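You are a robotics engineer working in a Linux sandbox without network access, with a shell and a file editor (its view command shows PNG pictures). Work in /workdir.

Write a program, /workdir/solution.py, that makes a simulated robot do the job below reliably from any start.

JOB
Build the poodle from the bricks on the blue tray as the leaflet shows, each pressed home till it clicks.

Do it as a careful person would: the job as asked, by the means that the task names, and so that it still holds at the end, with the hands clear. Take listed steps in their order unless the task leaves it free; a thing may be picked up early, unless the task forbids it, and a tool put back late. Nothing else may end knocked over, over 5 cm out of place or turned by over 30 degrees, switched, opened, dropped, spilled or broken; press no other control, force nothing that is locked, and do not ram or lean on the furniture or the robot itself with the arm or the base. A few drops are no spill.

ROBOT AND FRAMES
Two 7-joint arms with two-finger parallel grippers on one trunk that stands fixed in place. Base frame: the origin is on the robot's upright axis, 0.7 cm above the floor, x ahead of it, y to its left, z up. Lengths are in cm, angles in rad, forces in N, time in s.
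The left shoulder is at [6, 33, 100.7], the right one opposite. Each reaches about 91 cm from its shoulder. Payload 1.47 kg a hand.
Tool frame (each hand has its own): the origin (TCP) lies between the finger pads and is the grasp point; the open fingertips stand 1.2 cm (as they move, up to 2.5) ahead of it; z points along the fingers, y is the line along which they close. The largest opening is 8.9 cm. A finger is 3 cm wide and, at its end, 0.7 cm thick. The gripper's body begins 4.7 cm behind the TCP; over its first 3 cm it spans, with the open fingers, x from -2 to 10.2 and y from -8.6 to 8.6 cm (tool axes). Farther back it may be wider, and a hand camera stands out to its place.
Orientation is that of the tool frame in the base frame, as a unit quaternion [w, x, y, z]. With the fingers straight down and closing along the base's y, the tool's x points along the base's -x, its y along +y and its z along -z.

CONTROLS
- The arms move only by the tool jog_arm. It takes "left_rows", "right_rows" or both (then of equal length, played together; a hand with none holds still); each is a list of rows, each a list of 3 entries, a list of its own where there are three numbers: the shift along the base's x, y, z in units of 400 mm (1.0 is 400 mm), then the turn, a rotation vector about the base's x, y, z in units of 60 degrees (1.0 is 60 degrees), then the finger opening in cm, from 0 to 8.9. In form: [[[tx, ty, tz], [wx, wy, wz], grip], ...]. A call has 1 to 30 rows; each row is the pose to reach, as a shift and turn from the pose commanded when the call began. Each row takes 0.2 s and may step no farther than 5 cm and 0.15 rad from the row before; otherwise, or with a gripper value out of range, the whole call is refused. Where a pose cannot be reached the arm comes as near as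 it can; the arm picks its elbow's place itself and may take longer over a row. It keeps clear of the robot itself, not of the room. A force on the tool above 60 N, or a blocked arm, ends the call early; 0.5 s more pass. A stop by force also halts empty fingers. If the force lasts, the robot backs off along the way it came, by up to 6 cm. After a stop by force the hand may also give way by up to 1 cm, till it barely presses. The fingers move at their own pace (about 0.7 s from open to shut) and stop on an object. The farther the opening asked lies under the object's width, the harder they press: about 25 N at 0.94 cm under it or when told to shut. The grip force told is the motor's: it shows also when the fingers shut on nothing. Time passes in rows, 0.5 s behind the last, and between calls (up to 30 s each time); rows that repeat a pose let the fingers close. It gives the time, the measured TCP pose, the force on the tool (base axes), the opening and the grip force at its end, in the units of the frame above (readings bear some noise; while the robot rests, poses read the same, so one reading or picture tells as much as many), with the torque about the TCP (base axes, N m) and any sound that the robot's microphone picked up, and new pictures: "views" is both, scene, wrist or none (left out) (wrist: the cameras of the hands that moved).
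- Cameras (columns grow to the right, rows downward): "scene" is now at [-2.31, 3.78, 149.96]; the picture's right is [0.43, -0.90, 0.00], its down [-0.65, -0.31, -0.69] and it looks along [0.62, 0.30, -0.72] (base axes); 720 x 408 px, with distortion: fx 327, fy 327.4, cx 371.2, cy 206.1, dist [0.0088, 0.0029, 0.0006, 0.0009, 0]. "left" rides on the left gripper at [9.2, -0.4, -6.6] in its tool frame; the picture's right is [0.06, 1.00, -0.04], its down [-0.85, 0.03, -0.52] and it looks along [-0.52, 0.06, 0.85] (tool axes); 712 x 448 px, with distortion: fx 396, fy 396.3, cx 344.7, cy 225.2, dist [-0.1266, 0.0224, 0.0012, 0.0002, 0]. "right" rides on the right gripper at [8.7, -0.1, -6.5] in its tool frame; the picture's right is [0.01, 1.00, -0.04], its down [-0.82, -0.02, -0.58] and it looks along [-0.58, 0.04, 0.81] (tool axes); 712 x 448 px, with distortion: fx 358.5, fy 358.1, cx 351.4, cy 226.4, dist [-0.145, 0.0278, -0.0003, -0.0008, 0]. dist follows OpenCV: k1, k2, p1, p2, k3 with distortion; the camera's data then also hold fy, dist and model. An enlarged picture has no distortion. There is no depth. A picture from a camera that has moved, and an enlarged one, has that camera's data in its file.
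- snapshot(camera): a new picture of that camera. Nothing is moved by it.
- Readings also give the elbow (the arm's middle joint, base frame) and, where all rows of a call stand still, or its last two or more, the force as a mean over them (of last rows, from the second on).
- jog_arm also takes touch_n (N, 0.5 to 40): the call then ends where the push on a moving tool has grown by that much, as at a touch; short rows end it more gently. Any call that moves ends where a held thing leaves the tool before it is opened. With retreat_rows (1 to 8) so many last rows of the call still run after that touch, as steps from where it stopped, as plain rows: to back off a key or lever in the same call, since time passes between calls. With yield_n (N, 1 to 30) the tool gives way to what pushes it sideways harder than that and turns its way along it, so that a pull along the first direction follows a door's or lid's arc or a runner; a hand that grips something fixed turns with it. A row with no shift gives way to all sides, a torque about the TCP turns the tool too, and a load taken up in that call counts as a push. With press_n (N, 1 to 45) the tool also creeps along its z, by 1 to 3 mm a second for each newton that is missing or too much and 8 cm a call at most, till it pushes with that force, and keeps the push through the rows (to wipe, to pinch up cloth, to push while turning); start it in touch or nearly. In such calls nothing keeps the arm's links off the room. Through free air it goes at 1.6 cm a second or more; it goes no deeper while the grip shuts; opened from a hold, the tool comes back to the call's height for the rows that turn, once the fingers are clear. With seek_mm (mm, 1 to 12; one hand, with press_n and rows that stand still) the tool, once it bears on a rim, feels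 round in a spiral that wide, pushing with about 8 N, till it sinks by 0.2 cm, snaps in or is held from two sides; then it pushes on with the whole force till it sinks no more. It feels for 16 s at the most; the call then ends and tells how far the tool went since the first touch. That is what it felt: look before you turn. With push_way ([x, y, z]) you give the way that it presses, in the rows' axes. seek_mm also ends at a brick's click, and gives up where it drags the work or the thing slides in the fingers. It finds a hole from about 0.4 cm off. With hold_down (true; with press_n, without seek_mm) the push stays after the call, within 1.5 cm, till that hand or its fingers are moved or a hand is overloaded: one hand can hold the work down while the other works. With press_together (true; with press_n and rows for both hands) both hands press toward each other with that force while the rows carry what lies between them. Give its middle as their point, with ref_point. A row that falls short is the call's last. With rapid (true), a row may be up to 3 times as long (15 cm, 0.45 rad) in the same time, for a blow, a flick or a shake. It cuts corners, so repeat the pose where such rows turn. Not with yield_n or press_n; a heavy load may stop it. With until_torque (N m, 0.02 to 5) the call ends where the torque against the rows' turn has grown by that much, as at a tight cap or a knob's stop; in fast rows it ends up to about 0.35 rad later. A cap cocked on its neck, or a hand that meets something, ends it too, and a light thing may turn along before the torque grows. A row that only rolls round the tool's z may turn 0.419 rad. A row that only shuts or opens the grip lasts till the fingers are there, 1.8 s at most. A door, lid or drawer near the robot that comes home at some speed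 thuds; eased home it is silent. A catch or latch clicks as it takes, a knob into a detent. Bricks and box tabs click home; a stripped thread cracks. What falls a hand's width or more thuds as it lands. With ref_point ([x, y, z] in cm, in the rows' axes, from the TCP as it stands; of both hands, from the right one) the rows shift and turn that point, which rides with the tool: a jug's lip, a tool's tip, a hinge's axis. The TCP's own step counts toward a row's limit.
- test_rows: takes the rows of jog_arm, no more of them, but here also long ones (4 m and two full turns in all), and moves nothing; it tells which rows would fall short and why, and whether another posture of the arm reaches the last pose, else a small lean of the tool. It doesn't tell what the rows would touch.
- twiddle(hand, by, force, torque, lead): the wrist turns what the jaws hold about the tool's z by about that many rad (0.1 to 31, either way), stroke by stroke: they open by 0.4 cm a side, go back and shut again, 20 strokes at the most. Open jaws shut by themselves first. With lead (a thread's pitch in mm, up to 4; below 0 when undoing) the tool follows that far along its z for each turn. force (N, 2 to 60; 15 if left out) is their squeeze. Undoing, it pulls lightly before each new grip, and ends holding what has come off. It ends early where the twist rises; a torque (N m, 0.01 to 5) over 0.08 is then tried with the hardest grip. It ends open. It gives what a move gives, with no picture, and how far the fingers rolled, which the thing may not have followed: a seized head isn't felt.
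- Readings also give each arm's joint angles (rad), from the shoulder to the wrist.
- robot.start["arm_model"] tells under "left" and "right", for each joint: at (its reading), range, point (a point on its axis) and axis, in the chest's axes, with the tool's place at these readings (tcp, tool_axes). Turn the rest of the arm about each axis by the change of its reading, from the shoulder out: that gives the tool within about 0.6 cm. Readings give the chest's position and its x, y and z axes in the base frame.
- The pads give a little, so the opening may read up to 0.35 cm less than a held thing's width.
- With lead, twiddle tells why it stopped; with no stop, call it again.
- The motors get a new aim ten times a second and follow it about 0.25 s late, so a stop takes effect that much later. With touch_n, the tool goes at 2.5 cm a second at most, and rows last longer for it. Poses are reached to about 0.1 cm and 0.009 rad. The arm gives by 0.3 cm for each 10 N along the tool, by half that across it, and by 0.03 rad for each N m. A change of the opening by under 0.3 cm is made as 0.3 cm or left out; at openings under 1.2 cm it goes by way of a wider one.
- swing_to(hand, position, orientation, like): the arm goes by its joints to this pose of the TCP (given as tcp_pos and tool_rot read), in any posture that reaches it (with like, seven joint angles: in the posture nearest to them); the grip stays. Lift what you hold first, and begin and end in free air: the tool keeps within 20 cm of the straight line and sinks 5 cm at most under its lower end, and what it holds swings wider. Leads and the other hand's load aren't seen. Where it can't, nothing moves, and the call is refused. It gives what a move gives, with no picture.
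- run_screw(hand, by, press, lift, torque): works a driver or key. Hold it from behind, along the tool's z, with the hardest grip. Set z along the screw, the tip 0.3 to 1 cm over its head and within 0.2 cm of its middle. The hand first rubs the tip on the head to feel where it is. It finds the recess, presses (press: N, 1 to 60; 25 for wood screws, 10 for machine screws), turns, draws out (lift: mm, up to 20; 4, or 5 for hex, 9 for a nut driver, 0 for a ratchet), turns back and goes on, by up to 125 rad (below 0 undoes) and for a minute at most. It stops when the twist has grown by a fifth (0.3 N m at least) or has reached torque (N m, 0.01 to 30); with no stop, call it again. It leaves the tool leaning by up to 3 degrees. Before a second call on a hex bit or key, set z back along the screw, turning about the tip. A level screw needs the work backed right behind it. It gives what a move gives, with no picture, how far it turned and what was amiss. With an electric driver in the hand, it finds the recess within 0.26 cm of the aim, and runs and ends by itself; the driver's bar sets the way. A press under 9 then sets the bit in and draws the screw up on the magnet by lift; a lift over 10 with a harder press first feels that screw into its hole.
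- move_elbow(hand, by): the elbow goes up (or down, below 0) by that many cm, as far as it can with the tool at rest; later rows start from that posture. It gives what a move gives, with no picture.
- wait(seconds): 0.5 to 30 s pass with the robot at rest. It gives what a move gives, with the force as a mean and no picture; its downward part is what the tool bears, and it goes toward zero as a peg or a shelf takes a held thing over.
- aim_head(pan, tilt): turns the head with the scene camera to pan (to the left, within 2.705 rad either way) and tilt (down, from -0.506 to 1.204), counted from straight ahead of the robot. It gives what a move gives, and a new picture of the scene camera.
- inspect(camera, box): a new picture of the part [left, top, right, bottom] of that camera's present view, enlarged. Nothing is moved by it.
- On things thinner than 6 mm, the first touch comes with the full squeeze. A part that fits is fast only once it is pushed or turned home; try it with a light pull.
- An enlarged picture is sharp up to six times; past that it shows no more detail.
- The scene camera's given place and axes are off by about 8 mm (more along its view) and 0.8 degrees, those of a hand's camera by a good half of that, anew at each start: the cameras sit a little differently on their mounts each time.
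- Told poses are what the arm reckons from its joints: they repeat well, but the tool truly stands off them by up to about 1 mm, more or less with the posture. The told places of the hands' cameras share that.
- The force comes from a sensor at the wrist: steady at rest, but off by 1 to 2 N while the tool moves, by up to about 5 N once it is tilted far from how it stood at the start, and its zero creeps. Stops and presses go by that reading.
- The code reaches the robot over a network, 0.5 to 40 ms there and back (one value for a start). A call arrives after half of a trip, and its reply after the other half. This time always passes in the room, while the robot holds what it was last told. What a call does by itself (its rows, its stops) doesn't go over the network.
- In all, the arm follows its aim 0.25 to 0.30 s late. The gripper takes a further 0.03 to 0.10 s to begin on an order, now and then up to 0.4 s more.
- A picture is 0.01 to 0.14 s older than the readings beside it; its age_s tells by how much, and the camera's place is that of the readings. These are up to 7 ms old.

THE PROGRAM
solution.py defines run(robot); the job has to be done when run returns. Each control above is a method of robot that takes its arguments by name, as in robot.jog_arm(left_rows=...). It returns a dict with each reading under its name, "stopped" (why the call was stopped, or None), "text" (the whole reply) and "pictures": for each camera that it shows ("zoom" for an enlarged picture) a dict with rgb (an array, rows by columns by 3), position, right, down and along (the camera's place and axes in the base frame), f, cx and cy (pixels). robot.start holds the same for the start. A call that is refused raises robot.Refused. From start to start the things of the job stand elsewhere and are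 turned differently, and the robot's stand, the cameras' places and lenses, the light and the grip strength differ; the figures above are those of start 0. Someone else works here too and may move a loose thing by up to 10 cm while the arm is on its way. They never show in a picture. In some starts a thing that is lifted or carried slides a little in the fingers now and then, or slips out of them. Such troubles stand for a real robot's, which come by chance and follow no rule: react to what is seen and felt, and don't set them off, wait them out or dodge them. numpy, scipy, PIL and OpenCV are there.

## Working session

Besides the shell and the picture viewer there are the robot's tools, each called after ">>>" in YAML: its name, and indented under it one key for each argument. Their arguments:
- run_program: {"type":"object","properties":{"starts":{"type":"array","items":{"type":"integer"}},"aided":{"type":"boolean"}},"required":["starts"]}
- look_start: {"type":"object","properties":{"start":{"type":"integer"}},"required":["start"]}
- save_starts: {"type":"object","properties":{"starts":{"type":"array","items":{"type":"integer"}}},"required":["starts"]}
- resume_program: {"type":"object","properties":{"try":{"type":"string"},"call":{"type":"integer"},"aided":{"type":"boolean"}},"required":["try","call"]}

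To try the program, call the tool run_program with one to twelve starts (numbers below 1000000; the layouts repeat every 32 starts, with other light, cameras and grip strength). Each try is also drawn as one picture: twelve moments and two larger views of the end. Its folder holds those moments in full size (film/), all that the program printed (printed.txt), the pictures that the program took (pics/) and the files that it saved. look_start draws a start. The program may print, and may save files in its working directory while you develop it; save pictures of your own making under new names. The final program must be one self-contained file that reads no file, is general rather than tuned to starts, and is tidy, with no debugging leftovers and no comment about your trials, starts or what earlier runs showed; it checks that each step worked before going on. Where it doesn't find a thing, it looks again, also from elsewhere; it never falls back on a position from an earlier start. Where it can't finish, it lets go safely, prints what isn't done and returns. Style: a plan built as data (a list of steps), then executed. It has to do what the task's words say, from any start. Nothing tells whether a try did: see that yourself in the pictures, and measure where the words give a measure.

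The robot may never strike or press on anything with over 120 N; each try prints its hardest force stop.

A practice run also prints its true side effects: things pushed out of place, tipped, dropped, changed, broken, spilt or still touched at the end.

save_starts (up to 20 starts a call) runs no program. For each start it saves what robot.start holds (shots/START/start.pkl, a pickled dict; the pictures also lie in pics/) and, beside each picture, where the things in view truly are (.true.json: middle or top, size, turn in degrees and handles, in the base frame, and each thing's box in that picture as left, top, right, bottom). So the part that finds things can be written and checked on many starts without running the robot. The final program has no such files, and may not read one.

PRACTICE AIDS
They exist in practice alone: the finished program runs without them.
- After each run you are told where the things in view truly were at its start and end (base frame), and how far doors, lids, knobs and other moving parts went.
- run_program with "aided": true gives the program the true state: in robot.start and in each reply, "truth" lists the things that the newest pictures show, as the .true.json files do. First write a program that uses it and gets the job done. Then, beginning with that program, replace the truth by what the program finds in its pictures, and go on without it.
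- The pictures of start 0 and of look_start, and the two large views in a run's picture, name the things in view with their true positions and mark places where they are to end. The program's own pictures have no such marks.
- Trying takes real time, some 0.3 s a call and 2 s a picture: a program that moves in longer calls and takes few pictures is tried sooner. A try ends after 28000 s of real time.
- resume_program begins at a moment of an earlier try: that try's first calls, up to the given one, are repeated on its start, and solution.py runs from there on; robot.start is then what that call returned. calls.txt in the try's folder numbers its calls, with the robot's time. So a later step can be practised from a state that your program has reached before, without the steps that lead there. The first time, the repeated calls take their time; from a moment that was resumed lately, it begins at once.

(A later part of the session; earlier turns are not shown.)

```bash
cd /workdir && cat dev/p4_build.py
```

```text
# ---------------------------------------------------------------- the plan


@dataclass(frozen=True)
class Step:
    """One piece of the leaflet. Stud columns count from 0 at the plate's tail end."""
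    panel: int
    part: str
    kind: Kind
    column: float
    level: float
    studs: int = 4
    crosswise: bool = False
    stand_off: float = 0.0

    @property
    def seat(self):
        return pose(((self.column - (BASE.columns - 1) / 2) * PITCH, 0, self.level), np.pi / 2 * self.crosswise)


PLAN = [
    Step(2, "hind paw", ROUND, 1.5, PLATE),
    Step(2, "front paw", ROUND, 5.5, PLATE),
    Step(3, "hind leg", PINK_2X2, 1.5, PLATE + BRICK),
    Step(3, "front leg", PINK_2X2, 5.5, PLATE + BRICK),
    Step(4, "body", PINK_2X6, 3.5, PLATE + 2 * BRICK, studs=8),
    Step(5, "tail", ROUND, 1.5, PLATE + 3 * BRICK),
    Step(5, "chest", WHITE_2X3, 5.0, PLATE + 3 * BRICK, studs=6),
    Step(6, "collar", TEAL_2X2, 5.5, PLATE + 4 * BRICK),
    Step(7, "head", PINK_2X3, 6.0, 2 * PLATE + 4 * BRICK),
    Step(8, "topknot", ROUND, 5.5, 2 * PLATE + 5 * BRICK),
    Step(8, "nose", TILE, 7.0, 2 * PLATE + 5 * BRICK, studs=2, crosswise=True, stand_off=0.2),
]

# ---------------------------------------------------------------- choosing a grasp

JAW_PLAY = 0.9
NO_ROOM = 30


def clearance(points, solids):
    return min([solid.distance(points).min() for solid in solids], default=9)


def squeeze_cost(gap, wanted):
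    """Grows gently as a gap falls under what is wanted, and steeply once it is gone."""
    return 3 * max(1 - gap / wanted, 0) ** 2 + NO_ROOM * (gap < 0)


def strain(tool):
    """The cost of a pose near the end of the wrist's turn or of the arm's reach."""
    return squeeze_cost(2.85 - abs(twist_of(tool)), 0.4) + squeeze_cost(-overreach(tool), 0.3)


@dataclass
class Grasp:
    piece: Piece
    tool: np.ndarray
    held: np.ndarray
    width: float
    tip_height: float
    cost: float


def holds(kind):
    """The ways to hold a piece: (tool pose in the piece's frame, width between the jaws, tip height, cost)."""
    tip_height = 0.8 if kind.height > PLATE else 0.1
    for degrees in range(0, 360, 15 if kind.round else 90):
        across = degrees % 180 == 0
        width, length = 2 * (kind.half[::-1] if across else kind.half)
        for shift in (0, -0.2 * length, 0.2 * length) if width < 6 else ():
            for lean in (0, -0.08, 0.08, -0.16, 0.16, -0.28, 0.28):
                tips = pose(yaw=np.radians(degrees)) @ pose((shift, 0, tip_height + 1.5 * abs(np.sin(lean))))
                tool = tips @ pose(turn=(0, lean, 0)) @ FINGERS_DOWN @ pose((0, 0, -fingertip(width)))
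                cost = 8 * abs(lean) + 1.2 * (shift != 0) + 1.0 * (degrees % 90 != 0) + 1.0 * (abs(width - 3.2) > 1)
                yield tool, width, tip_height, cost


# ---------------------------------------------------------------- building

HOVER, POISE = 4.2, 0.7
WALL_BEYOND_TRAY = 4.2
FORCES_PER_STUD, MOST_FORCE = (3.4, 5.2, 7.5), 44
ATTEMPTS = 3


class Builder:
    def __init__(self, robot):
        self.hand = Hand(robot)
        self.tray = None
        self.base = None
        self.built = [Piece(BASE, np.eye(4))]
        self.loose = []
        self.held = None
        self.laid_on = False

    # -- what is known

    @property
    def floor(self):
        return self.tray.frame[2, 3]

    @property
    def steps_left(self):
        return PLAN[len(self.built) - 1:]

    def missing(self):
        return Counter(step.kind for step in self.steps_left) - Counter(piece.kind for piece in self.loose)

    def on_floor(self, piece):
        return piece.position[2] < self.floor + 0.35

    def model_solids(self):
        return [piece.moved(self.base).bounds() for piece in self.built]

    def model_corners(self, margin):
        return np.vstack([corners(piece.moved(self.base), margin) for piece in self.built])

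    @property
    def safe_height(self):
        return max(self.model_corners(0)[:, 2].max() + 5, self.base[2, 3] + 8)

    def rim_solids(self):
        (x, y), t = self.tray.half, TRAY_RIM_WIDTH / 2
        return [Solid(self.tray.frame @ pose((side * a, side * b, 0)), np.array(half), -1, TRAY_RIM_HEIGHT)
                for side in (-1, 1) for a, b, half in ((x - t, 0, (t, y)), (0, y - t, (x, t)))]

    def wall_gap(self, points):
        return apply(inverse(self.tray.frame), points)[:, 0].min() + self.tray.half[0] + WALL_BEYOND_TRAY

    # -- moving about

    def off_the_wall(self, tool):
        if self.tray is None:
            return tool
        lacking = 1 - self.wall_gap(apply(tool, body_points(self.hand.opening)))
        return pose(self.tray.frame[:3, 0] * max(lacking, 0)) @ tool

    def travel(self, *goals, **options):
        """Rises clear of the model and crosses to the goals, at a height where nothing is in the way."""
        safe = self.safe_height
        lifted = [within_reach(raised(tool, safe - tool[2, 3])) for tool in (self.hand.frame, goals[0])
                  if tool[2, 3] < safe - 0.5]
        poses = self.hand.path([*lifted, *goals])
        poses = [self.off_the_wall(tool) for tool in poses[:-1]] + poses[-1:]
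        self.hand.mind_elbow(poses)
        self.hand.glide(*poses, rest=1, **options)

    def overview(self):
        """A wide picture of the whole tray."""
        self.travel(lookout(apply(self.base, (0, -5, 33)), yaw_of(self.base) + np.pi / 2), grip=WIDE_OPEN)
        return self.hand.look()

    # -- getting ready

    def find_plate_roughly(self):
        start = self.hand.position
        for shift in ((0, 0, 0), (0, -12, 6), (-6, -6, 10), (8, -18, 8)):
            if any(shift):
                self.hand.glide(lookout(start + shift), grip=WIDE_OPEN, rest=1)
            view = self.hand.look()
            try:
                _, (frame, half) = find_tray_and_plate(view, start[2] - 28)
            except Trouble:
                continue
            return raised(rescaled(frame, view.eye, BASE.half[0] / half[0]), -PLATE)
        raise Trouble("the blue tray with the green base plate was not found")

    def sight_plate(self):
        view = self.hand.look(self.model_corners(1.5))
        fit = measure_bare_plate(view, self.base, self.hand.fingers_in(view))
        say('plate', six(fit.frame), fit.support)  #DBG
        if fit.support < 0.5:
            raise Trouble("the base plate's studs are not where its outline was")
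        self.base = fit.frame
        return view.told, inverse(view.frame) @ fit.frame

    def feel_floor(self):
        """The height of the tray's floor, from a touch on the base plate's studs."""
        hand, jaws = self.hand, 3 * PITCH - 0.7
        touch = tool_pose(apply(self.base, (0, 0, BASE.top + fingertip(jaws))), yaw_of(self.base))
        hand.glide(raised(touch, 1.6), grip=jaws)
        felt = hand.move(raised(touch, -1.6), stride=0.15, touch_n=3)
        floor = hand.position[2] - fingertip(jaws) - BASE.top
        hand.move(raised(hand.frame, 10), grip=WIDE_OPEN, stride=2, rest=1)
        if not felt:
            raise Trouble("the base plate was not felt")
        return floor

    def calibrate(self):
        """Finds the camera's true place on the hand from views of the plate from all sides."""
        wide = self.overview()
        self.base = raised(find_tray_and_plate(wide, self.base[2, 3] + PLATE)[1][0], -PLATE)
        self.sight_plate()
        sights = []
        for x, y, turn in ((0, 2, 1.3), (-2, 0, -np.pi), (0, -2, -np.pi / 2), (3, 0, 0)):
            self.travel(tool_pose(apply(self.base, (x, y, 11)), yaw_of(self.base) + turn))
            sights.append(self.sight_plate())
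        floor = self.feel_floor()
        sights.append(self.sight_plate())

        def misfit(values):
            correction, plate = pose(values[:3], turn=values[3:6]), pose((*values[6:8], floor), values[8])
            errors = [inverse(plate) @ told @ correction @ seen for told, seen in sights]
            return np.r_[np.ravel([(error[:3, 3] / 0.06, turn_of(error) / 0.003) for error in errors]),
                         values[:3] / 0.5, values[3:6] / 0.01]

        result = least_squares(misfit, np.r_[np.zeros(6), self.base[:2, 3], yaw_of(self.base)])
        say('calib', result.x, floor, np.abs(result.fun).max())  #DBG
        if np.abs(result.fun).max() > 5:
            raise Trouble("the views of the base plate do not agree")
        self.hand.correction = pose(result.x[:3], turn=result.x[3:6])
        self.base = pose((*result.x[6:8], floor), result.x[8])
        wide.frame = wide.told @ self.hand.correction
        (frame, half), _ = find_tray_and_plate(wide, floor + TRAY_RIM_HEIGHT / 2)
        self.tray = Solid(raised(frame, -TRAY_RIM_HEIGHT / 2), half, -50, 50)
        say('tray', six(self.tray.frame), half)  #DBG

    def get_ready(self):
        if self.base is None:
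            self.hand.tuck_in_elbow()
            self.base = self.find_plate_roughly()
        self.calibrate()

    # -- finding the pieces

    def scan(self, area, half):
        """Looks at a part of the tray and notes the pieces there."""
        outline = half * [[1, 0], [-1, 0], [0, 1], [0, -1]]
        view = self.hand.look(apply(area, np.r_[at_height(outline, 0), at_height(outline, ROUND.top)]))
        found = find_loose_pieces(view, self.tray, area, half + 2, self.hand.fingers_in(view) + self.model_solids())
        found = [piece for piece in found if clearance(piece.position, self.model_solids()[:1]) > 0.5]
        self.loose = found + [old for old in self.loose if clearance(old.position, [p.bounds() for p in found]) > 0.5]
        say('scan', [(p.kind.name, p.position.round(1).tolist()) for p in found])  #DBG
        return found

    def survey(self):
        """Looks over the tray, part by part, till every piece that is still needed has been seen."""
        quarter = self.tray.half / 2
        for parts in (((-1, -1), (1, -1), (1, 1), (-1, 1)), ((-1, 0), (1, 0), (0, 0.6), (0, -1))):
            areas = [self.tray.frame @ pose((*(quarter - 0.5) * part, 0)) for part in parts]
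            while areas and self.missing():
                areas.sort(key=lambda frame: -np.linalg.norm(frame[:3, 3] - self.hand.position))
                area = areas.pop()
                position = apply(area, (-0.3 * apply(inverse(self.tray.frame), area[:3, 3])[0], -4, 28))
                self.travel(lookout(position, yaw_of(area) + np.pi / 2), grip=WIDE_OPEN)
                self.scan(area, quarter + (5, 4))

    def look_closely(self, piece, heading):
        """Goes over a piece and measures it and its neighbours."""
        over = tool_pose(piece.position + (0, 0, 14), heading)
        self.travel(self.off_the_wall(within_reach(over, piece.position)), grip=6.0)
        if not self.on_floor(piece):
            return piece
        self.loose.remove(piece)
        area = pose(at_height(piece.position[:2], self.floor), heading)
        same = [other for other in self.scan(area, np.full(2, piece.kind.half[0] + 3.5)) if other.kind == piece.kind]
        if not same:
            raise Trouble(f"the {piece.kind.name} is no longer where it was")
        return min(same, key=lambda other: np.linalg.norm(other.position - piece.position))

    # -- picking up

    def obstacles(self, position, but=None):
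        near = [piece for piece in self.loose if piece is not but and np.linalg.norm(piece.position - position) < 13]
        return [piece.bounds() for piece in near] + self.rim_solids() + self.model_solids()

    def crowding(self, tool, opening, obstacles):
        """The cost of the hand standing there; beyond the tray are a wall, the leaflet and toys."""
        body = apply(tool, body_points(opening))
        right, far = apply(inverse(self.tray.frame), body).max(0)[:2] - self.tray.half
        return (squeeze_cost(clearance(apply(tool, finger_points(opening)), obstacles), 0.6)
                + squeeze_cost(clearance(body, self.model_solids()), 2) + squeeze_cost(self.wall_gap(body), 1.5)
                + squeeze_cost(4 - right, 3) + squeeze_cost(7.5 - far, 4))

    def placing_cost(self, seat, tool, opening):
        """The fingers need room on the model, and the camera a free view, best from the tail's side."""
        model, eye = self.model_solids(), (tool @ self.hand.mount)[:3, 3]
        return (squeeze_cost(clearance(apply(tool, finger_points(opening)), model[1:]) + 0.1, 0.4)
                + 4 * np.mean(np.any([solid.hides(corners(seat, 0), eye, -0.5) for solid in model], 0))
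                + 0.3 * (tool[:3, 0] @ self.base[:3, 0] + 1) + strain(tool))

    def choose_grasp(self, piece, step=None):
        """The hold that leaves most room where the piece lies, and on the model if a step is given."""
        obstacles, best = self.obstacles(piece.position, but=piece), None
        for hold, width, tip_height, cost in sorted(holds(piece.kind), key=lambda way: way[3]):
            if best and cost > best.cost:
                break
            heading = heading_of(self.hand.frame)
            if step:
                seat = Piece(step.kind, self.base @ step.seat)
                heading = heading_of(seat.frame @ hold)
                cost += self.placing_cost(seat, seat.frame @ hold, width + JAW_PLAY)
            for turn in np.arange(0, 6.2, piece.kind.symmetry):
                tool = piece.frame @ pose(yaw=turn) @ hold
                total = cost + strain(tool) + 0.1 * abs(heading_of(tool) - heading)
                if not best or total < best.cost:
                    total += self.crowding(tool, width + JAW_PLAY, obstacles)
                if not best or total < best.cost:
                    best = Grasp(piece, tool, inverse(hold), width, tip_height, total)
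        return best

    def select(self, step):
        """Finds the piece of the step's kind that is easiest to take, or lies on the model, and how to take it."""
        self.survey()
        grasps = [self.choose_grasp(piece, step) for piece in self.loose if piece.kind == step.kind]
        if not grasps:
            raise Trouble(f"no {step.kind.name} stands on the tray")
        grasp = min(grasps, key=lambda option: (self.on_floor(option.piece), option.cost))
        return self.choose_grasp(self.look_closely(grasp.piece, heading_of(grasp.tool)), step)

    def make_room(self, piece):
        """Moves a piece that can't be taken as it lies, or else a neighbour of it, to a free spot."""
        for other in sorted(self.loose, key=lambda loose: np.linalg.norm(loose.position - piece.position))[:3]:
            grasp = self.choose_grasp(other)
            if grasp.cost < NO_ROOM:
                self.pick_up(grasp)
                return self.set_down()
        raise Trouble(f"there is no room for the fingers beside the {piece.kind.name}")

    def fetch(self, step):
        for _ in range(3):
            grasp = self.select(step)
            if grasp.cost < NO_ROOM:
                return self.pick_up(grasp)
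            self.make_room(grasp.piece)
        raise Trouble(f"the {step.kind.name} can't be taken in the way that its seat needs")

    def pick_up(self, grasp):
        hand, piece, opening = self.hand, grasp.piece, grasp.width + JAW_PLAY
        say('grasp', six(FINGERS_DOWN @ grasp.held), 'cost', grasp.cost, 'twist', twist_of(grasp.tool), 'over', overreach(grasp.tool))  #DBG
        above = raised(grasp.tool, ROUND.top + 0.5 - grasp.tip_height)
        self.travel(within_reach(raised(above, 5)), above, grip=opening)
        self.loose.remove(piece)
        view = hand.look(corners(piece, 1))
        fit = measure(view, piece, ON_TRAY, hand.fingers_in(view) + self.model_solids())
        say('above', six(inverse(piece.frame) @ fit.frame), fit.support)  #DBG
        if fit.support < 0.45 or offset_between(piece, fit.frame) > 0.35:
            raise Trouble(f"the {piece.kind.name} is no longer where it was")
        goal = grasp.tool
        if grasp.tip_height < 0.5 and self.on_floor(piece):
            if not hand.move(raised(goal, -0.6), stride=0.3, touch_n=3) or hand.position[2] > goal[2, 3] + 0.2:
                raise Trouble("the fingertips did not meet the tray beside the piece")
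            say('tray felt at', hand.position[2] - goal[2, 3])  #DBG
            lift = grasp.tip_height + max(fingertip(grasp.width) - fingertip(opening), 0)
            hand.move(raised(goal, hand.position[2] + lift - goal[2, 3]))
        else:
            hand.glide(goal, stride=0.5, touch_n=4)
        hand.move(grip=0)
        if abs(hand.opening - grasp.width) > 0.35:
            raise Trouble("the fingers did not close on the piece")
        self.held = Piece(piece.kind, inverse(hand.frame) @ goal @ grasp.held)
        self.held.frame[1, 3] = 0
        hand.glide(above)

    def set_down(self):
        """Stands the held piece on a free spot of the tray."""
        held, hand = self.held, self.hand

        def cost(piece):
            tool, obstacles = piece.frame @ inverse(held.frame), self.obstacles(piece.position)
            return (strain(tool) + self.crowding(tool, hand.opening + JAW_PLAY, obstacles)
                    + 2 * squeeze_cost(clearance(np.r_[corners(piece, 0), [piece.position]], obstacles) - 1, 3)
                    + 0.02 * np.linalg.norm(piece.position - self.tray.frame[:3, 3]))

        piece = min((Piece(held.kind, self.tray.frame @ pose((x, y, 0), quarter * np.pi / 2))
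                     for x in range(-18, 19, 3) for y in range(-11, 11, 3) for quarter in range(4)), key=cost)
        say('set down', piece.position, cost(piece))  #DBG
        tool = piece.frame @ inverse(held.frame)
        self.travel(within_reach(raised(tool, self.safe_height - tool[2, 3])))
        hand.move(raised(tool, 1), raised(tool, -0.5), stride=0.5, touch_n=3)
        self.let_go()
        self.loose.append(piece)

    def let_go(self):
        self.held = None
        self.hand.move(grip=self.hand.opening + JAW_PLAY)
        self.hand.move(raised(self.hand.frame, 5))

    # -- putting on

    def blockers_in(self, view):
        carried = [self.held.moved(self.hand.frame_in(view)).bounds()] if self.held else []
        return self.hand.fingers_in(view) + carried

    def measure_held(self):
        view = self.hand.look(corners(self.held.moved(self.hand.frame), 1.2))
        tool, kind = self.hand.frame_in(view), self.held.kind
        freedom = (0.3, 0.3, 0.05, 0.02, 0.02, 0.02) if kind.smooth else ANYHOW
        fit = measure(view, self.held.moved(tool), freedom, self.hand.fingers_in(view) + self.model_solids())
        say('held', six(FINGERS_DOWN @ inverse(tool) @ fit.frame), 'change', six(inverse(tool @ self.held.frame) @ fit.frame), fit.support)  #DBG
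        if fit.support < 0.45:
            raise Trouble("the piece does not sit in the fingers as it should")
        self.held = Piece(kind, inverse(tool) @ fit.frame)

    def measure_model(self, view, blockers):
        fit = fit_model(view, self.built, self.base, ON_TRAY, blockers)
        say('model', six(fit.frame), 'change', six(inverse(self.base) @ fit.frame), fit.support)  #DBG
        if fit.support < 0.55:
            raise Trouble("the model is not where it was")
        self.base = fit.frame

    def find_model_again(self):
        wide = self.overview()
        try:
            self.measure_model(self.hand.look(self.model_corners(2)), [])
        except Trouble:
            outline = find_tray_and_plate(wide, self.floor + PLATE)[1][0]
            self.base = facing(raised(outline, -PLATE), yaw_of(self.base))
            self.measure_model(self.hand.look(self.model_corners(2)), [])

    def aim(self, step, height, stand_off=0.0):
        """The tool's pose that holds the piece so far over its seat."""
        return self.base @ pose((stand_off, 0, height)) @ step.seat @ inverse(self.held.frame)

    def line_up(self, step):
        """Brings the held piece just over its studs, by the camera."""
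        hand = self.hand
        self.travel(self.aim(step, HOVER, step.stand_off))
        self.measure_held()
        view = hand.look(self.model_corners(0.5))
        self.measure_model(view, self.blockers_in(view))
        hand.glide(self.aim(step, HOVER - 0.5, step.stand_off), self.aim(step, POISE, step.stand_off),
                   stride=0.5, rest=1, touch_n=4)
        self.measure_held()

    def press_home(self, step, forces):
        """Presses harder and harder till the piece clicks; tells whether it went down."""
        hand, home = self.hand, self.aim(step, 0)
        hand.sounds.discard("click")
        hand.move(*[raised(home, POISE)] * 2, raised(home, -0.3), stride=0.1, touch_n=3)
        say('touch', (hand.frame - home)[:3, 3])  #DBG
        for force in forces:
            hand.push_down(min(force * step.studs, MOST_FORCE))
            sunk = hand.position[2] < home[2, 3] + 0.18
            if sunk and "click" in hand.sounds:
                break
        say('pressed', (hand.frame - home)[:3, 3], sunk)  #DBG
        hand.ease_off()
        return sunk

    def lifts_model(self):
        """Draws the piece up a little; if the model clings to it, puts both down again."""
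        hand = self.hand
        hand.glide(raised(hand.frame, 1.3), stride=0.5)
        view = hand.look(self.model_corners(1))
        fit = best_of(fit_model(view, self.built, raised(self.base, height), ON_TRAY, self.blockers_in(view))
                      for height in (0, 1.2))
        lifted = fit.support < 0.55 or fit.frame[2, 3] > self.floor + 0.5
        say('lifted', lifted, six(fit.frame), fit.support)  #DBG
        if lifted:
            hand.move(raised(hand.frame, -1.5), stride=0.2, touch_n=3)
        return lifted

    def put_on(self, step):
        """Lines the piece up anew rather than force it onto the tops of the studs."""
        for effort in (2, 2, 2, 3):
            self.line_up(step)
            if self.press_home(step, FORCES_PER_STUD[:effort]) or effort == 3 or self.lifts_model():
                break
        self.laid_on = True
        self.let_go()

    # -- making sure

    def tamp(self, x, top, force):
        """Presses with shut fingers on the model's middle line, at that distance along it and that height."""
        hand = self.hand
        tool = tool_pose(apply(self.base, (x, 0, top + fingertip(0))), yaw_of(self.base))
        self.travel(raised(tool, 2), grip=0)
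        if not hand.move(raised(tool, -0.5), stride=0.25, touch_n=3):
            raise Trouble("the model was not felt under the fingers")
        hand.push_down(force)
        say('tamped', (hand.frame - tool)[:3, 3], hand.sounds)  #DBG
        hand.ease_off()
        hand.move(raised(hand.frame, 1))
        hand.move(raised(hand.frame, 3), grip=6.0)

    def look_at_seat(self, step):
        """The step's piece as it is seen on or near its seat, and how far off the seat it is."""
        seated = Piece(step.kind, step.seat)
        view = self.hand.look(corners(seated.moved(self.base), 2.5))
        self.measure_model(view, self.blockers_in(view) + [seated.moved(self.base).bounds()])
        fit = best_of(measure(view, seated.moved(raised(self.base, height)), ON_TRAY if step.kind.smooth else ANYHOW,
                              self.blockers_in(view) + self.model_solids()) for height in (0, 0.35))
        offset = offset_between(seated.moved(self.base), fit.frame)
        say('seated', six(inverse(self.base @ step.seat) @ fit.frame), fit.support, offset)  #DBG
        if fit.support < 0.45:
            self.laid_on = False
            raise Trouble("the piece is not on its seat")
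        return Piece(step.kind, fit.frame), offset

    def make_fast(self, step):
        """Sees that the piece is home, and presses it down from above if it is not or has not clicked."""
        piece, offset = self.look_at_seat(step)
        for force in FORCES_PER_STUD[1:]:
            if offset < 0.7 and (offset > 0.25 or "click" not in self.hand.sounds):
                self.tamp(step.seat[0, 3] + 5 * step.stand_off, step.level + step.kind.top,
                          min(1.4 * force * step.studs, MOST_FORCE))
                piece, offset = self.look_at_seat(step)
        self.laid_on = False
        if offset > 0.25:
            self.loose.append(piece)
            raise Trouble("the piece does not go home")
        self.built.append(Piece(step.kind, step.seat))

    def mend(self):
        """After the pop of a joint that came undone, presses down on all that stands over each paw."""
        if "pop" in self.hand.sounds:
            self.hand.sounds.clear()
            for paw in self.built[1:3]:
                x = paw.position[0]
                self.tamp(x, max(piece.position[2] + piece.kind.top for piece in self.built
                                 if piece.bounds().distance((x, 0, piece.position[2])) < 0.1), 32)
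                view = self.hand.look(self.model_corners(0.5))
                self.measure_model(view, self.blockers_in(view))
        if "pop" in self.hand.sounds:
            raise Trouble("a joint came undone again")

    # -- the whole job

    def carry_out(self, step):
        say('=====', step.part)  #DBG
        if step in self.steps_left:
            if self.laid_on:
                self.travel(tool_pose(apply(self.base @ step.seat, (0, 0, 9)), yaw_of(self.base)))
            else:
                self.fetch(step)
                self.put_on(step)
            self.make_fast(step)
        if step.part == "nose": self.hand.sounds.add("pop")  #DBG
        self.mend()

    def recover(self):
        """Empties the hand safely and takes a fresh look."""
        self.hand.look()  #DBG
        if self.held and self.hand.opening > 0.3:
            self.set_down()
        else:
            self.let_go()
        if self.tray:
            self.find_model_again()

    def insist(self, what, action, *arguments):
        """Does the action, and starts it over after any trouble."""
        for attempt in range(ATTEMPTS):
            try:
                if attempt:
                    self.recover()
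                return action(*arguments)
            except Trouble as trouble:
                print(f"{what}: {trouble}")
                say('TROUBLE', trouble)  #DBG
        raise Trouble(f"{what} failed {ATTEMPTS} times")


def run(robot):
    park_right_hand(robot)
    builder = Builder(robot)
    try:
        builder.insist("getting ready", builder.get_ready)
        for step in PLAN:
            builder.insist(step.part, builder.carry_out, step)
        builder.overview()
        print("done")
    except Trouble as trouble:
        print("TROUBLE", trouble)
        builder.hand.look()
```

```bash
cd /workdir && cat dev/p3_hand.py
```

```text
# ---------------------------------------------------------------- the hand

FINGERS_DOWN = pose(turn=(0, np.pi, 0))
SHOULDER = np.array([6.0, 33.0, 100.7])
WRIST_MIDDLE = -2.6
ELBOW_INWARD = [-1.15, -0.8, 0.6, 1.85, 0.45, 2.0, 2.5]
ARM_REACH, WRIST_BACK, WRIST_ASIDE = 63.6, 24.7, 7.6
ARM_BEND = 0.01
WIDE_OPEN = 8.9


def fingertip(opening):
    """How far the fingertips stand ahead of the TCP; they swing on a link as they close."""
    return np.sqrt(5.5 ** 2 - (opening / 2 - 0.9) ** 2) - 3.0


def finger_solids(tool, opening):
    tip, solids = fingertip(opening), []
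    for side in (-1, 1):
        for thickness, end in ((0.7, tip), (1.15, tip - 1.6)):
            middle = tool @ pose((0, side * (opening + thickness) / 2, 0))
            solids.append(Solid(middle, np.array([1.55, thickness / 2]), -4.7, end))
    return solids


def finger_points(opening):
    """Points on the fingers, in the tool frame."""
    tip = fingertip(opening)
    return np.array([[x, side * (opening / 2 + out), tip - up] for x in np.linspace(-1.5, 1.5, 7) for side in (-1, 1)
                     for out, up in ((0, 0), (0.7, 0), (0.7, 0.9), (0, 1.6), (1.1, 1.6), (1.3, 3))])


def body_points(opening):
    """Points on the gripper's links, camera, housing and wrist, in the tool frame."""
    links = [[x, side * (4.3 + opening / 2), z] for x in (-2, 2) for side in (-1, 1) for z in (-4.5, -8)]
    camera = [[x, y, z] for x in (5, 8.5, 12) for y in (-4.5, 0, 4.5) for z in (-4.5, -11)]
    wrist = [[5.5 * np.cos(a), 5.5 * np.sin(a), z] for a in np.arange(12) * np.pi / 6 for z in (-11, -28)]
    return np.array(links + camera + wrist)


def tool_pose(position, heading, lean=(0, 0, 0)):
    """Fingers down; at heading 0 the camera is on the robot's side of them."""
    return pose(position, turn=lean) @ pose(yaw=heading) @ FINGERS_DOWN


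def lean_of(tool):
    axis = np.cross([0, 0, -1], tool[:3, 2])
    return axis / np.sinc(np.arccos(np.clip(-tool[2, 2], -1, 1)) / np.pi)


def bearing(position):
    return np.arctan2(position[1] - SHOULDER[1], position[0] - SHOULDER[0])


def twist_of(tool):
    """How far the last wrist joint stands from its middle."""
    return wrap(yaw_of(pose(turn=-lean_of(tool)) @ tool @ FINGERS_DOWN) - bearing(tool[:3, 3]) - WRIST_MIDDLE)


def heading_of(tool):
    """The tool's heading, unwrapped to the turn that the wrist can make."""
    return bearing(tool[:3, 3]) + WRIST_MIDDLE + twist_of(tool)


def overreach(tool):
    """By how much the wrist would lie beyond the arm's easy reach."""
    out = apply(tool, (0, 0, -WRIST_BACK)) - SHOULDER
    along = out @ tool[:3, 2]
    return np.hypot(np.sqrt(out @ out - along ** 2) - WRIST_ASIDE, along) - ARM_REACH


def within_reach(tool, pivot=None):
    """The pose, leaning toward the shoulder about the pivot as far as it must to be reached."""
    pivot = tool[:3, 3] if pivot is None else pivot
    axis = np.cross(pivot - SHOULDER, (0, 0, 1))
    nod = pose(pivot, turn=0.02 * axis / np.linalg.norm(axis)) @ pose(-pivot)
    for _ in range(30):
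        if overreach(tool) < -1:
            break
        tool = nod @ tool
    return tool


def lookout(position, heading=0.0):
    """A pose there whose camera looks along the heading, as nearly as the wrist allows."""
    return within_reach(tool_pose(position, min(wrap(heading), bearing(position) + 0.2)))


class Chain:
    """The left arm's joints, from the robot's own model of them."""

    def __init__(self, start):
        model = start["arm_model"]["left"]
        self.chest = pose(start["chest position"])
        self.chest[:3, :3] = np.transpose(start["chest axes"])
        self.rest, self.limits = np.array(model["at"]), np.array(model["range"])
        self.points, self.axes = np.array(model["point"]), np.array(model["axis"])
        self.tool = pose(model["tcp"])
        self.tool[:3, :3] = np.transpose(model["tool_axes"])

    def forward(self, angles):
        """The tool's pose, the elbow's position, and how the tool moves (m, rad) with each joint."""
        turns = Rotation.from_rotvec(self.axes * (angles - self.rest)[:, None]).as_matrix()
        frame, link, points, axes = self.chest, np.eye(4), [], []
        for turn, point, axis in zip(turns, self.points, self.axes):
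            points.append(apply(frame, point))
            axes.append(frame[:3, :3] @ axis)
            link[:3, :3], link[:3, 3] = turn, point - turn @ point
            frame = frame @ link
        tool = frame @ self.tool
        return tool, points[3], np.c_[np.cross(axes, tool[:3, 3] - points) / 100, axes].T

    def follow(self, angles, goal):
        """The joints after a jog to a nearby pose, which changes them as little as it can."""
        for _ in range(2):
            tool, _, jacobian = self.forward(angles)
            gap = np.r_[(goal - tool)[:3, 3] / 100, turn_of(goal @ inverse(tool))]
            angles = angles + jacobian.T @ np.linalg.solve(jacobian @ jacobian.T + 1e-4 * np.eye(6), gap)
        return angles

    def swivels(self, angles):
        """Postures with the same tool pose and the elbow higher or lower on its side."""
        tool, postures = self.forward(angles)[0], [angles]
        for up in (-1, 1):
            posture = angles
            for _ in range(8):
                idle = 0.15 * np.linalg.svd(self.forward(posture)[2])[2][-1]
                posture = max((self.follow(posture + way * idle, tool) for way in (-1, 1)),
                              key=lambda option: up * self.forward(option)[1][2])
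                postures.append(posture)
        return postures

    def leeway(self, angles, poses):
        """The least margin along a jog: the elbow is to stay high and inward, and no joint at its end."""
        margins = []
        for goal in poses:
            angles = self.follow(angles, goal)
            elbow = self.forward(angles)[1] - SHOULDER
            inward = np.cross(goal[:3, 3] - SHOULDER, (0, 0, 1))
            margins += [elbow @ inward / np.linalg.norm(inward) - 7, elbow[1] + 25, elbow[2] - 10,
                        30 * (np.min([angles - self.limits[:, 0], self.limits[:, 1] - angles]) - 0.05)]
        return min(margins)


class Hand:
    """The left arm with its gripper and camera."""

    def __init__(self, robot):
        self.robot, self.reading = robot, robot.start
        self.chain = Chain(robot.start)
        self.commanded, self.samples = self.frame, 1
        self.sounds = set()
        self.grip = WIDE_OPEN
        self.correction = np.eye(4)
        self.lens = self.look()
        self.mount = inverse(self.frame) @ self.lens.told

    def call(self, control, **arguments):
        try:
            return getattr(self.robot, control)(**arguments)
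        except self.robot.Refused as refusal:
            raise Trouble(f"{control} was refused: {refusal}") from refusal

    @property
    def frame(self):
        w, x, y, z = self.reading["left_tool_rot"]
        return pose(self.position, turn=Rotation.from_quat([x, y, z, w]).as_rotvec())

    @property
    def position(self):
        return np.array(self.reading["left_tcp_pos"], float)

    @property
    def opening(self):
        return self.reading["left_gripper_width"]

    def note(self, reading, goal=None):
        """Keeps a reading. Each lies a little off the commanded pose, so that is averaged over free moves."""
        self.reading = reading
        self.sounds |= {sound for sound in ("click", "pop") if sound in str(reading.get("heard"))}
        if goal is None or reading["stopped"] or np.linalg.norm(self.position - goal[:3, 3]) > 0.2:
            self.commanded, self.samples = self.frame, 1
        else:
            self.samples = min(self.samples + 1, 8)
            miss = inverse(goal) @ self.frame
            self.commanded = goal @ pose(miss[:3, 3] / self.samples, turn=turn_of(miss) / self.samples)

    def path(self, goals, stride=4.0):
        """Poses, a row apart, from where the tool is through the goals."""
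        knots = [np.r_[tool[:3, 3], heading_of(tool), lean_of(tool)] for tool in [self.commanded, *goals]]
        poses = []
        for a, b in zip(knots, knots[1:]):
            count = int(max(np.linalg.norm((b - a)[:3]) / stride, np.linalg.norm((b - a)[3:]) / 0.13)) + 1
            poses += [tool_pose(knot[:3], knot[3], knot[4:]) for knot in np.linspace(a, b, count + 1)[1:]]
        return poses

    def move(self, *goals, grip=None, stride=4.0, rest=0, **options):
        """Goes through the goals, or stays without any; tells why it was stopped, if it was."""
        self.grip = self.grip if grip is None else min(grip, WIDE_OPEN)
        poses = self.path(goals, stride) or [self.commanded]
        poses += poses[-1:] * rest
        for part in np.array_split(np.array(poses), len(poses) // 24 + 1):
            rows = [[((goal - self.commanded)[:3, 3] / 40).tolist(),
                     (turn_of(goal @ inverse(self.commanded)) * 3 / np.pi).tolist(), float(self.grip)] for goal in part]
            self.note(self.call("jog_arm", left_rows=rows, **options),
                      part[-1] if goals and "press_n" not in options else None)
            if self.reading["stopped"]:
                break
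        return self.reading["stopped"]

    def glide(self, *goals, **options):
        """A move that is to meet nothing."""
        stopped = self.move(*goals, **options)
        if stopped:
            raise Trouble(stopped)

    def push_down(self, force, rest=3):
        """Presses with that force; the arm bends outward under the load, which the rows make up for."""
        bend = ARM_BEND * (force - self.reading["left_wrist_force"][2])
        goal = pose(-bend * pose(yaw=bearing(self.position))[:3, 0]) @ self.commanded
        self.move(goal, stride=abs(bend) / 2.5 + 0.001, rest=rest, press_n=force, yield_n=1.5, push_way=[0, 0, -1])

    def ease_off(self):
        self.push_down(2, rest=2)

    def tuck_in_elbow(self):
        tool = lookout(self.position)
        x, y, z, w = Rotation.from_matrix(tool[:3, :3]).as_quat().tolist()
        self.note(self.call("swing_to", hand="left", position=tool[:3, 3].tolist(), orientation=[w, x, y, z],
                            like=ELBOW_INWARD))

    def mind_elbow(self, poses):
        """Raises or lowers the elbow if it would stray on the way through these poses."""
        chain, angles = self.chain, np.array(self.reading["left_joint angles"])
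        if chain.leeway(angles, poses) < 0:
            best = max(chain.swivels(angles), key=lambda posture: chain.leeway(posture, poses))
            rise = chain.forward(best)[1][2] - chain.forward(angles)[1][2]
            say('elbow', chain.leeway(angles, poses), chain.leeway(best, poses), chain.forward(best)[1])  #DBG
            if abs(rise) > 0.5:
                self.note(self.call("move_elbow", hand="left", by=float(rise)))

    def look(self, points=None):
        """A picture from the hand's camera, enlarged to the given points if there are any."""
        if points is None:
            return View(self.call("snapshot", camera="left")["pictures"]["left"], self.correction)
        self.lens.frame = self.frame @ self.mount @ self.correction
        pixels = self.lens.project(points)
        low = np.clip(pixels.min(0), 0, self.lens.size - 60)
        high = np.clip(pixels.max(0), low + 60, self.lens.size)
        reply = self.call("inspect", camera="left", box=[*low.tolist(), *high.tolist()])
        return View(reply["pictures"]["zoom"], self.correction)

    def frame_in(self, view):
        """The tool's pose at the moment of a picture."""
        return view.told @ inverse(self.mount)

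    def fingers_in(self, view):
        return finger_solids(self.frame_in(view), self.opening)


def park_right_hand(robot):
    """Moves the right hand aside if it stands where the left one is to work."""
    shift = np.array([0, min(-36 - robot.start["right_tcp_pos"][1], 0), 0])
    if shift.any():
        rise = np.array([0, 0, max(121 - robot.start["right_tcp_pos"][2], 0)])
        shifts = np.r_[np.linspace(0, rise, 6), np.linspace(rise, rise + shift, 16)]
        robot.jog_arm(right_rows=[[(row / 40).tolist(), [0, 0, 0], WIDE_OPEN] for row in shifts])
```

```bash
cd /workdir && cat dev/p1_vision.py
```

```text
"""Builds the brick poodle of the leaflet on the green base plate, with the left hand and its camera.

Lengths are in cm. A pose is a 4x4 matrix; a piece's frame lies in the middle of its underside,
with x along its length and z through its studs.
"""
from collections import Counter
from dataclasses import dataclass

import cv2
import numpy as np
from scipy.optimize import least_squares
from scipy.spatial.transform import Rotation


class Trouble(Exception):
    """Something did not go as planned."""


# ---------------------------------------------------------------- the pieces

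PITCH, BRICK, PLATE = 1.6, 1.92, 0.64
STUD_HEIGHT, STUD_OUTER, STUD_INNER = 0.43, 0.464, 0.29
EDGE_INSET, BEVEL = 0.017, 0.03
TRAY_HALF, TRAY_RIM_WIDTH, TRAY_RIM_HEIGHT = np.array([26.0, 16.75]), 1.0, 0.8


@dataclass(frozen=True)
class Kind:
    name: str
    colour: str
    columns: int
    rows: int
    height: float
    round: bool = False
    smooth: bool = False

    @property
    def half(self):
        return np.array([self.columns, self.rows]) * PITCH / 2 - EDGE_INSET

    @property
    def top(self):
        return self.height + (0 if self.smooth else STUD_HEIGHT)

    @property
    def symmetry(self):
        return np.pi / 2 if self.columns == self.rows else np.pi

    @property
    def studs(self):
        grid = np.mgrid[:self.columns, :self.rows].reshape(2, -1).T
        return np.zeros((0, 2)) if self.smooth else (grid - grid.mean(0)) * PITCH


BASE = Kind("green base plate", "green", 10, 4, PLATE)
ROUND = Kind("white round brick", "white", 2, 2, BRICK, round=True)
PINK_2X2 = Kind("pink 2x2 brick", "pink", 2, 2, BRICK)
PINK_2X3 = Kind("pink 2x3 brick", "pink", 3, 2, BRICK)
PINK_2X6 = Kind("pink 2x6 brick", "pink", 6, 2, BRICK)
WHITE_2X3 = Kind("white 2x3 brick", "white", 3, 2, BRICK)
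TEAL_2X2 = Kind("teal 2x2 plate", "teal", 2, 2, PLATE)
TILE = Kind("black 1x2 tile", "black", 2, 1, PLATE, smooth=True)

# ---------------------------------------------------------------- geometry


def pose(position=(0, 0, 0), yaw=0.0, turn=None):
    result = np.eye(4)
    result[:3, :3] = Rotation.from_rotvec([0, 0, yaw] if turn is None else turn).as_matrix()
    result[:3, 3] = position
    return result


inverse = np.linalg.inv


def apply(frame, points):
    return np.asarray(points, float) @ frame[:3, :3].T + frame[:3, 3]


def turn_of(frame):
    return Rotation.from_matrix(frame[:3, :3]).as_rotvec()


def yaw_of(frame):
    return np.arctan2(frame[1, 0], frame[0, 0])


def wrap(angle, period=2 * np.pi):
    return (angle + period / 2) % period - period / 2


def raised(frame, height):
    return pose((0, 0, height)) @ frame


def at_height(xy, z):
    xy = np.asarray(xy, float)
    return np.concatenate([xy, np.full(xy.shape[:-1] + (1,), z)], -1)


@dataclass
class Solid:
    """An upright box or cylinder in its own frame."""
    frame: np.ndarray
    half: np.ndarray
    low: float
    high: float
    round: bool = False

    def distance(self, points):
        local = apply(inverse(self.frame), points)
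        up = np.maximum(self.low - local[..., 2], local[..., 2] - self.high)[..., None]
        side = np.abs(local[..., :2]) - self.half
        if self.round:
            side = np.linalg.norm(local[..., :2], axis=-1, keepdims=True) - self.half[0]
        gaps = np.concatenate([side, up], -1)
        return np.linalg.norm(np.maximum(gaps, 0), axis=-1) + np.minimum(gaps.max(-1), 0)

    def hides(self, points, eye, margin):
        """Which of the points lie behind this solid, grown by the margin, as seen from the eye."""
        start = apply(inverse(self.frame), points)
        way = apply(inverse(self.frame), eye) - start + 1e-9
        a = (np.r_[-self.half, self.low] - margin - start) / way
        b = (np.r_[self.half, self.high] + margin - start) / way
        enter, leave = np.minimum(a, b).max(1), np.maximum(a, b).min(1)
        if self.round:
            speed = (way[:, :2] ** 2).sum(1)
            middle = -(start[:, :2] * way[:, :2]).sum(1) / speed
            spread = middle ** 2 - ((start[:, :2] ** 2).sum(1) - (self.half[0] + margin) ** 2) / speed
            spread = np.sqrt(np.maximum(spread, 0))
            enter, leave = np.maximum(enter, middle - spread), np.minimum(leave, middle + spread)
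        return np.maximum(enter, 0) < np.minimum(leave, 1)


@dataclass(eq=False)
class Piece:
    kind: Kind
    frame: np.ndarray

    @property
    def position(self):
        return self.frame[:3, 3]

    def moved(self, frame):
        return Piece(self.kind, frame @ self.frame)

    def bounds(self):
        return Solid(self.frame, self.kind.half, 0, self.kind.top, self.kind.round)

    def solids(self):
        kind = self.kind
        studs = [Solid(self.frame @ pose((x, y, 0)), np.full(2, STUD_OUTER), kind.height, kind.top, True)
                 for x, y in kind.studs]
        return [Solid(self.frame, kind.half, 0, kind.height, kind.round)] + studs

    def edges(self, eye):
        """Rows of: a point on an edge, the edge's direction, and which side is lighter (0: either)."""
        kind, rows = self.kind, []

        def circle(centre, radius, z, count, lighter):
            for angle in np.linspace(0, 2 * np.pi, count, endpoint=False):
                c, s = np.cos(angle), np.sin(angle)
                rows.append([centre[0] + radius * c, centre[1] + radius * s, z, -s, c, 0, lighter])

        def line(a, b):
            length = np.linalg.norm(b - a)
            for t in np.linspace(0.15, length - 0.15, int(length / 0.2)):
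                rows.append([*(a + (b - a) * t / length), *((b - a) / length), 0])

        for stud in kind.studs:
            circle(stud, STUD_INNER, kind.top, 16, 1)
            circle(stud, STUD_OUTER, kind.top, 20, -1)
        if kind.round:
            x, y, _ = apply(inverse(self.frame), eye)
            angles = np.arctan2(y, x) + np.array([1, -1]) * np.arccos(min(kind.half[0] / np.hypot(x, y), 1))
            corners = kind.half[0] * np.c_[np.cos(angles), np.sin(angles)]
            for z in (BEVEL, kind.height):
                circle((0, 0), kind.half[0], z, 48, 0)
        else:
            corners = kind.half * [[1, 1], [-1, 1], [-1, -1], [1, -1]]
            for z in (BEVEL, kind.height):
                for i in range(4):
                    line(at_height(corners[i - 1], z), at_height(corners[i], z))
        for corner in corners:
            line(at_height(corner, 0), at_height(corner, kind.height))
        rows = np.array(rows)
        return np.c_[apply(self.frame, rows[:, :3]), rows[:, 3:6] @ self.frame[:3, :3].T, rows[:, 6]]


# ---------------------------------------------------------------- pictures

OVEREXPOSED = np.log(245 + 10)


def told_camera_pose(picture):
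    frame = pose(picture["position"])
    frame[:3, :3] = Rotation.from_matrix(np.c_[picture["right"], picture["down"], picture["along"]]).as_matrix()
    return frame


class View:
    """A picture with its camera; the correction is the camera's true pose in its told one."""

    def __init__(self, picture, correction=np.eye(4)):
        self.told = told_camera_pose(picture)
        self.frame = self.told @ correction
        self.focal = np.array([picture["f"], picture.get("fy", picture["f"])])
        self.centre = np.array([picture["cx"], picture["cy"]])
        self.distortion = np.array(picture.get("dist", np.zeros(5)), float)
        self.log = np.log(np.asarray(picture["rgb"], np.float32) + 10)
        self.size = np.array(self.log.shape[1::-1])

    @property
    def eye(self):
        return self.frame[:3, 3]

    def project(self, points):
        local = apply(inverse(self.frame), points)
        x, y = np.moveaxis(local[..., :2] / np.maximum(local[..., 2:], 0.1), -1, 0)
        k1, k2, p1, p2, k3 = self.distortion
        r2 = np.minimum(x * x + y * y, 3)
        radial = 1 + r2 * (k1 + r2 * (k2 + r2 * k3))
        bent = np.stack([x * radial + 2 * p1 * x * y + p2 * (r2 + 2 * x * x),
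                         y * radial + p1 * (r2 + 2 * y * y) + 2 * p2 * x * y], -1)
        return bent * self.focal + self.centre

    def shows(self, pixels, border=0):
        return ((pixels >= border) & (pixels <= self.size - 1 - border)).all(-1)

    def scale_at(self, point):
        return self.focal[0] / max(apply(inverse(self.frame), point)[2], 1)

    def sample(self, pixels, blur):
        image = cv2.GaussianBlur(self.log, (0, 0), blur)
        pixels = np.clip(pixels, -5, 5000).astype(np.float32)
        return cv2.remap(image, pixels, None, cv2.INTER_LINEAR, borderMode=cv2.BORDER_REPLICATE)

    def flatten(self, plane, half, step):
        """The picture laid onto the plane's xy: log colours, where they are valid, and each cell's xy."""
        xy = np.stack(np.meshgrid(*(np.arange(-h, h, step) for h in half)), -1)
        pixels = self.project(apply(plane, at_height(xy, 0)))
        blur = max(0.5, 0.4 * step * self.scale_at(plane[:3, 3]))
        return self.sample(pixels, blur), self.shows(pixels), xy


def find_studs(view, plane, half, least=0.3):
    """Stud tops in the plane, light rings round dark holes: their xy, strength and log colour."""
    step = 0.05
    flat, valid, xy = view.flatten(plane, half, step)
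    grey = cv2.GaussianBlur(np.log(np.exp(flat).sum(2)), (0, 0), 0.7)
    slope = np.stack(np.gradient(grey)[::-1], -1) * valid[..., None]
    slope /= np.linalg.norm(slope, axis=-1, keepdims=True) + 0.025
    offsets = np.stack(np.meshgrid(*[np.arange(-13, 14) * step] * 2), -1)
    radius = np.linalg.norm(offsets, axis=-1) + 1e-9

    def band(middle):
        weights = np.exp(-0.5 * ((radius - middle) / 0.035) ** 2)
        return weights / weights.sum()

    kernel = (0.6 * band(STUD_INNER) - 0.4 * band(STUD_OUTER)) / radius
    strength = sum(cv2.filter2D(slope[..., i], -1, kernel * offsets[..., i]) for i in range(2))
    trust, disc = 1.001 - (flat.max(2, keepdims=True) > OVEREXPOSED), 1.0 * (radius < STUD_OUTER)
    colour = cv2.filter2D(flat * trust, -1, disc) / cv2.filter2D(trust, -1, disc)[..., None]
    peaks = (strength > least) & (strength == cv2.dilate(strength, np.ones((21, 21), np.uint8)))
    return xy[peaks], strength[peaks], colour[peaks]


@dataclass
class Fit:
    frame: np.ndarray
    support: float


def visible_edges(view, pieces, frame, blockers):
    eye = apply(inverse(frame), view.eye)
    edges = np.vstack([piece.edges(eye) for piece in pieces])
    edges = edges[view.shows(view.project(apply(frame, edges[:, :3])), 8)]
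    for solid in blockers:
        edges = edges[~solid.hides(apply(frame, edges[:, :3]), view.eye, 0.08)]
    for solid in (solid for piece in pieces for solid in piece.solids()):
        edges = edges[~solid.hides(edges[:, :3], eye, -0.01)]
    return edges


def match_edges(view, edges, frame, reach):
    """Searches across each edge: its pixel, its normal, how far off the picture's edge is, and how clear."""
    pixels = view.project(apply(frame, edges[:, :3]))
    along = view.project(apply(frame, edges[:, :3] + 0.01 * edges[:, 3:6])) - pixels
    normals = np.c_[-along[:, 1], along[:, 0]] / (np.linalg.norm(along, axis=1, keepdims=True) + 1e-9)
    scale = view.scale_at(apply(frame, edges[:, :3].mean(0)))
    span = max(reach * scale, 2.5)
    offsets = np.arange(-np.ceil(span) - 1, np.ceil(span) + 1.1, 0.5)
    blur = max(0.8, 0.012 * scale)
    profiles = np.exp(view.sample(pixels[:, None] + offsets[:, None] * normals[:, None], blur))
    slope = (profiles[:, 4:] - profiles[:, :-4]) / profiles.mean((1, 2), keepdims=True)
    offsets, lighter = offsets[2:-2], edges[:, 6:]
    strength = np.where(lighter == 0, np.sqrt((slope ** 2).mean(2)), lighter * slope.mean(2))
    inner = strength[:, 1:-1]
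    peaks = inner * (inner >= strength[:, :-2]) * (inner >= strength[:, 2:])
    best = np.argmax(peaks * np.exp(-(offsets[1:-1] / span) ** 2), 1)
    index = np.arange(len(edges))
    before, peak, after = (strength[index, best + i] for i in range(3))
    shift = offsets[best + 1] + 0.25 * np.clip((after - before) / np.maximum(2 * peak - before - after, 1e-6), -1, 1)
    clarity = np.clip((peaks[index, best] - 0.015) / 0.05, 0, 1)
    return pixels, normals, shift, clarity, scale


def fit_pose(view, pieces, guess, freedom, blockers=(), reaches=(0.16, 0.1, 0.06, 0.04, 0.04)):
    """Moves the guessed frame of a group of pieces till their edges lie on those in the picture.

    The freedom tells how far the guess may be off: three shifts and three turns, in its own axes.
    """
    change, freedom = np.zeros(6), np.array(freedom, float)

    def changed(by):
        return guess @ pose(by[:3], turn=by[3:])

    for reach in reaches:
        edges = visible_edges(view, pieces, changed(change), blockers)
        if len(edges) < 15:
            return Fit(guess, 0)
        pixels, normals, shift, clarity, scale = match_edges(view, edges, changed(change), reach)
        nudged = [view.project(apply(changed(change + 1e-4 * axis), edges[:, :3])) for axis in np.eye(6)]
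        jacobian = (((np.array(nudged) - pixels) * normals).sum(2) / 1e-4).T
        noise, step = max(0.02 * scale, 0.8), np.zeros(6)
        for _ in range(4):
            weights = clarity / (1 + ((shift - jacobian @ step) / max(0.35 * reach * scale, 0.6)) ** 2) ** 2
            information = jacobian.T * weights @ jacobian / noise ** 2
            step = np.linalg.solve(information + np.diag(freedom ** -2),
                                   jacobian.T * weights @ shift / noise ** 2 - change / freedom ** 2)
        change += step
    agrees = (np.abs(shift - jacobian @ step) < max(0.02 * scale, 1.0)) & (clarity > 0.1)
    washed_out = view.sample(pixels[None], 2)[0].min(1) > OVEREXPOSED
    return Fit(changed(change), agrees.sum() / max((agrees | ~washed_out).sum(), len(edges) / 3))


def stud_patterns(kind, xy, strength):
    """All ways to lay the piece's studs on those found, best first: (mean strength, pose, studs used)."""
    gaps = xy[None] - xy[:, None]
    first, second = np.nonzero(np.abs(np.linalg.norm(gaps, axis=2) - PITCH) < 0.2)
    found, model = xy @ [1, 1j], kind.studs @ [1, 1j]
    patterns = {}
    for a, b in zip(found[first], found[second]):
        for anchor in model:
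            distances = np.abs((a + (model - anchor) * (b - a) / abs(b - a))[:, None] - found)
            hit = distances.min(1) < 0.35
            used = distances.argmin(1)[hit]
            key = (*np.flatnonzero(hit), *used)
            if len(used) > 1 and key not in patterns:
                angle = np.angle(np.vdot(model[hit] - model[hit].mean(), found[used] - found[used].mean()))
                centre = found[used].mean() - np.exp(1j * angle) * model[hit].mean()
                patterns[key] = strength[used].sum() / len(model), pose((centre.real, centre.imag, 0), angle), used
    return sorted(patterns.values(), key=lambda pattern: -pattern[0])


def snap_to_studs(view, piece, reach=0.8):
    """The piece's frame, slid in its own plane onto the nearest studs in the picture."""
    kind = piece.kind
    xy, strength, _ = find_studs(view, piece.frame @ pose((0, 0, kind.top)), kind.half + reach + 0.5, 0.4)
    found, model = xy @ [1, 1j], kind.studs @ [1, 1j]
    best_score, best = 0, np.eye(4)
    for angle in np.linspace(-0.4, 0.4, 5) / kind.half[0]:
        gaps = found[:, None] - model * np.exp(1j * angle)
        for shift in gaps[np.abs(gaps) < reach]:
            used, hit = np.nonzero(np.abs(gaps - shift) < 0.3)
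            if len(used) > 1 and strength[used].sum() > best_score:
                turn = np.angle(np.vdot(model[hit] - model[hit].mean(), found[used] - found[used].mean()))
                centre = found[used].mean() - np.exp(1j * turn) * model[hit].mean()
                best_score, best = strength[used].sum(), pose((centre.real, centre.imag, 0), turn)
    return piece.frame @ best
```

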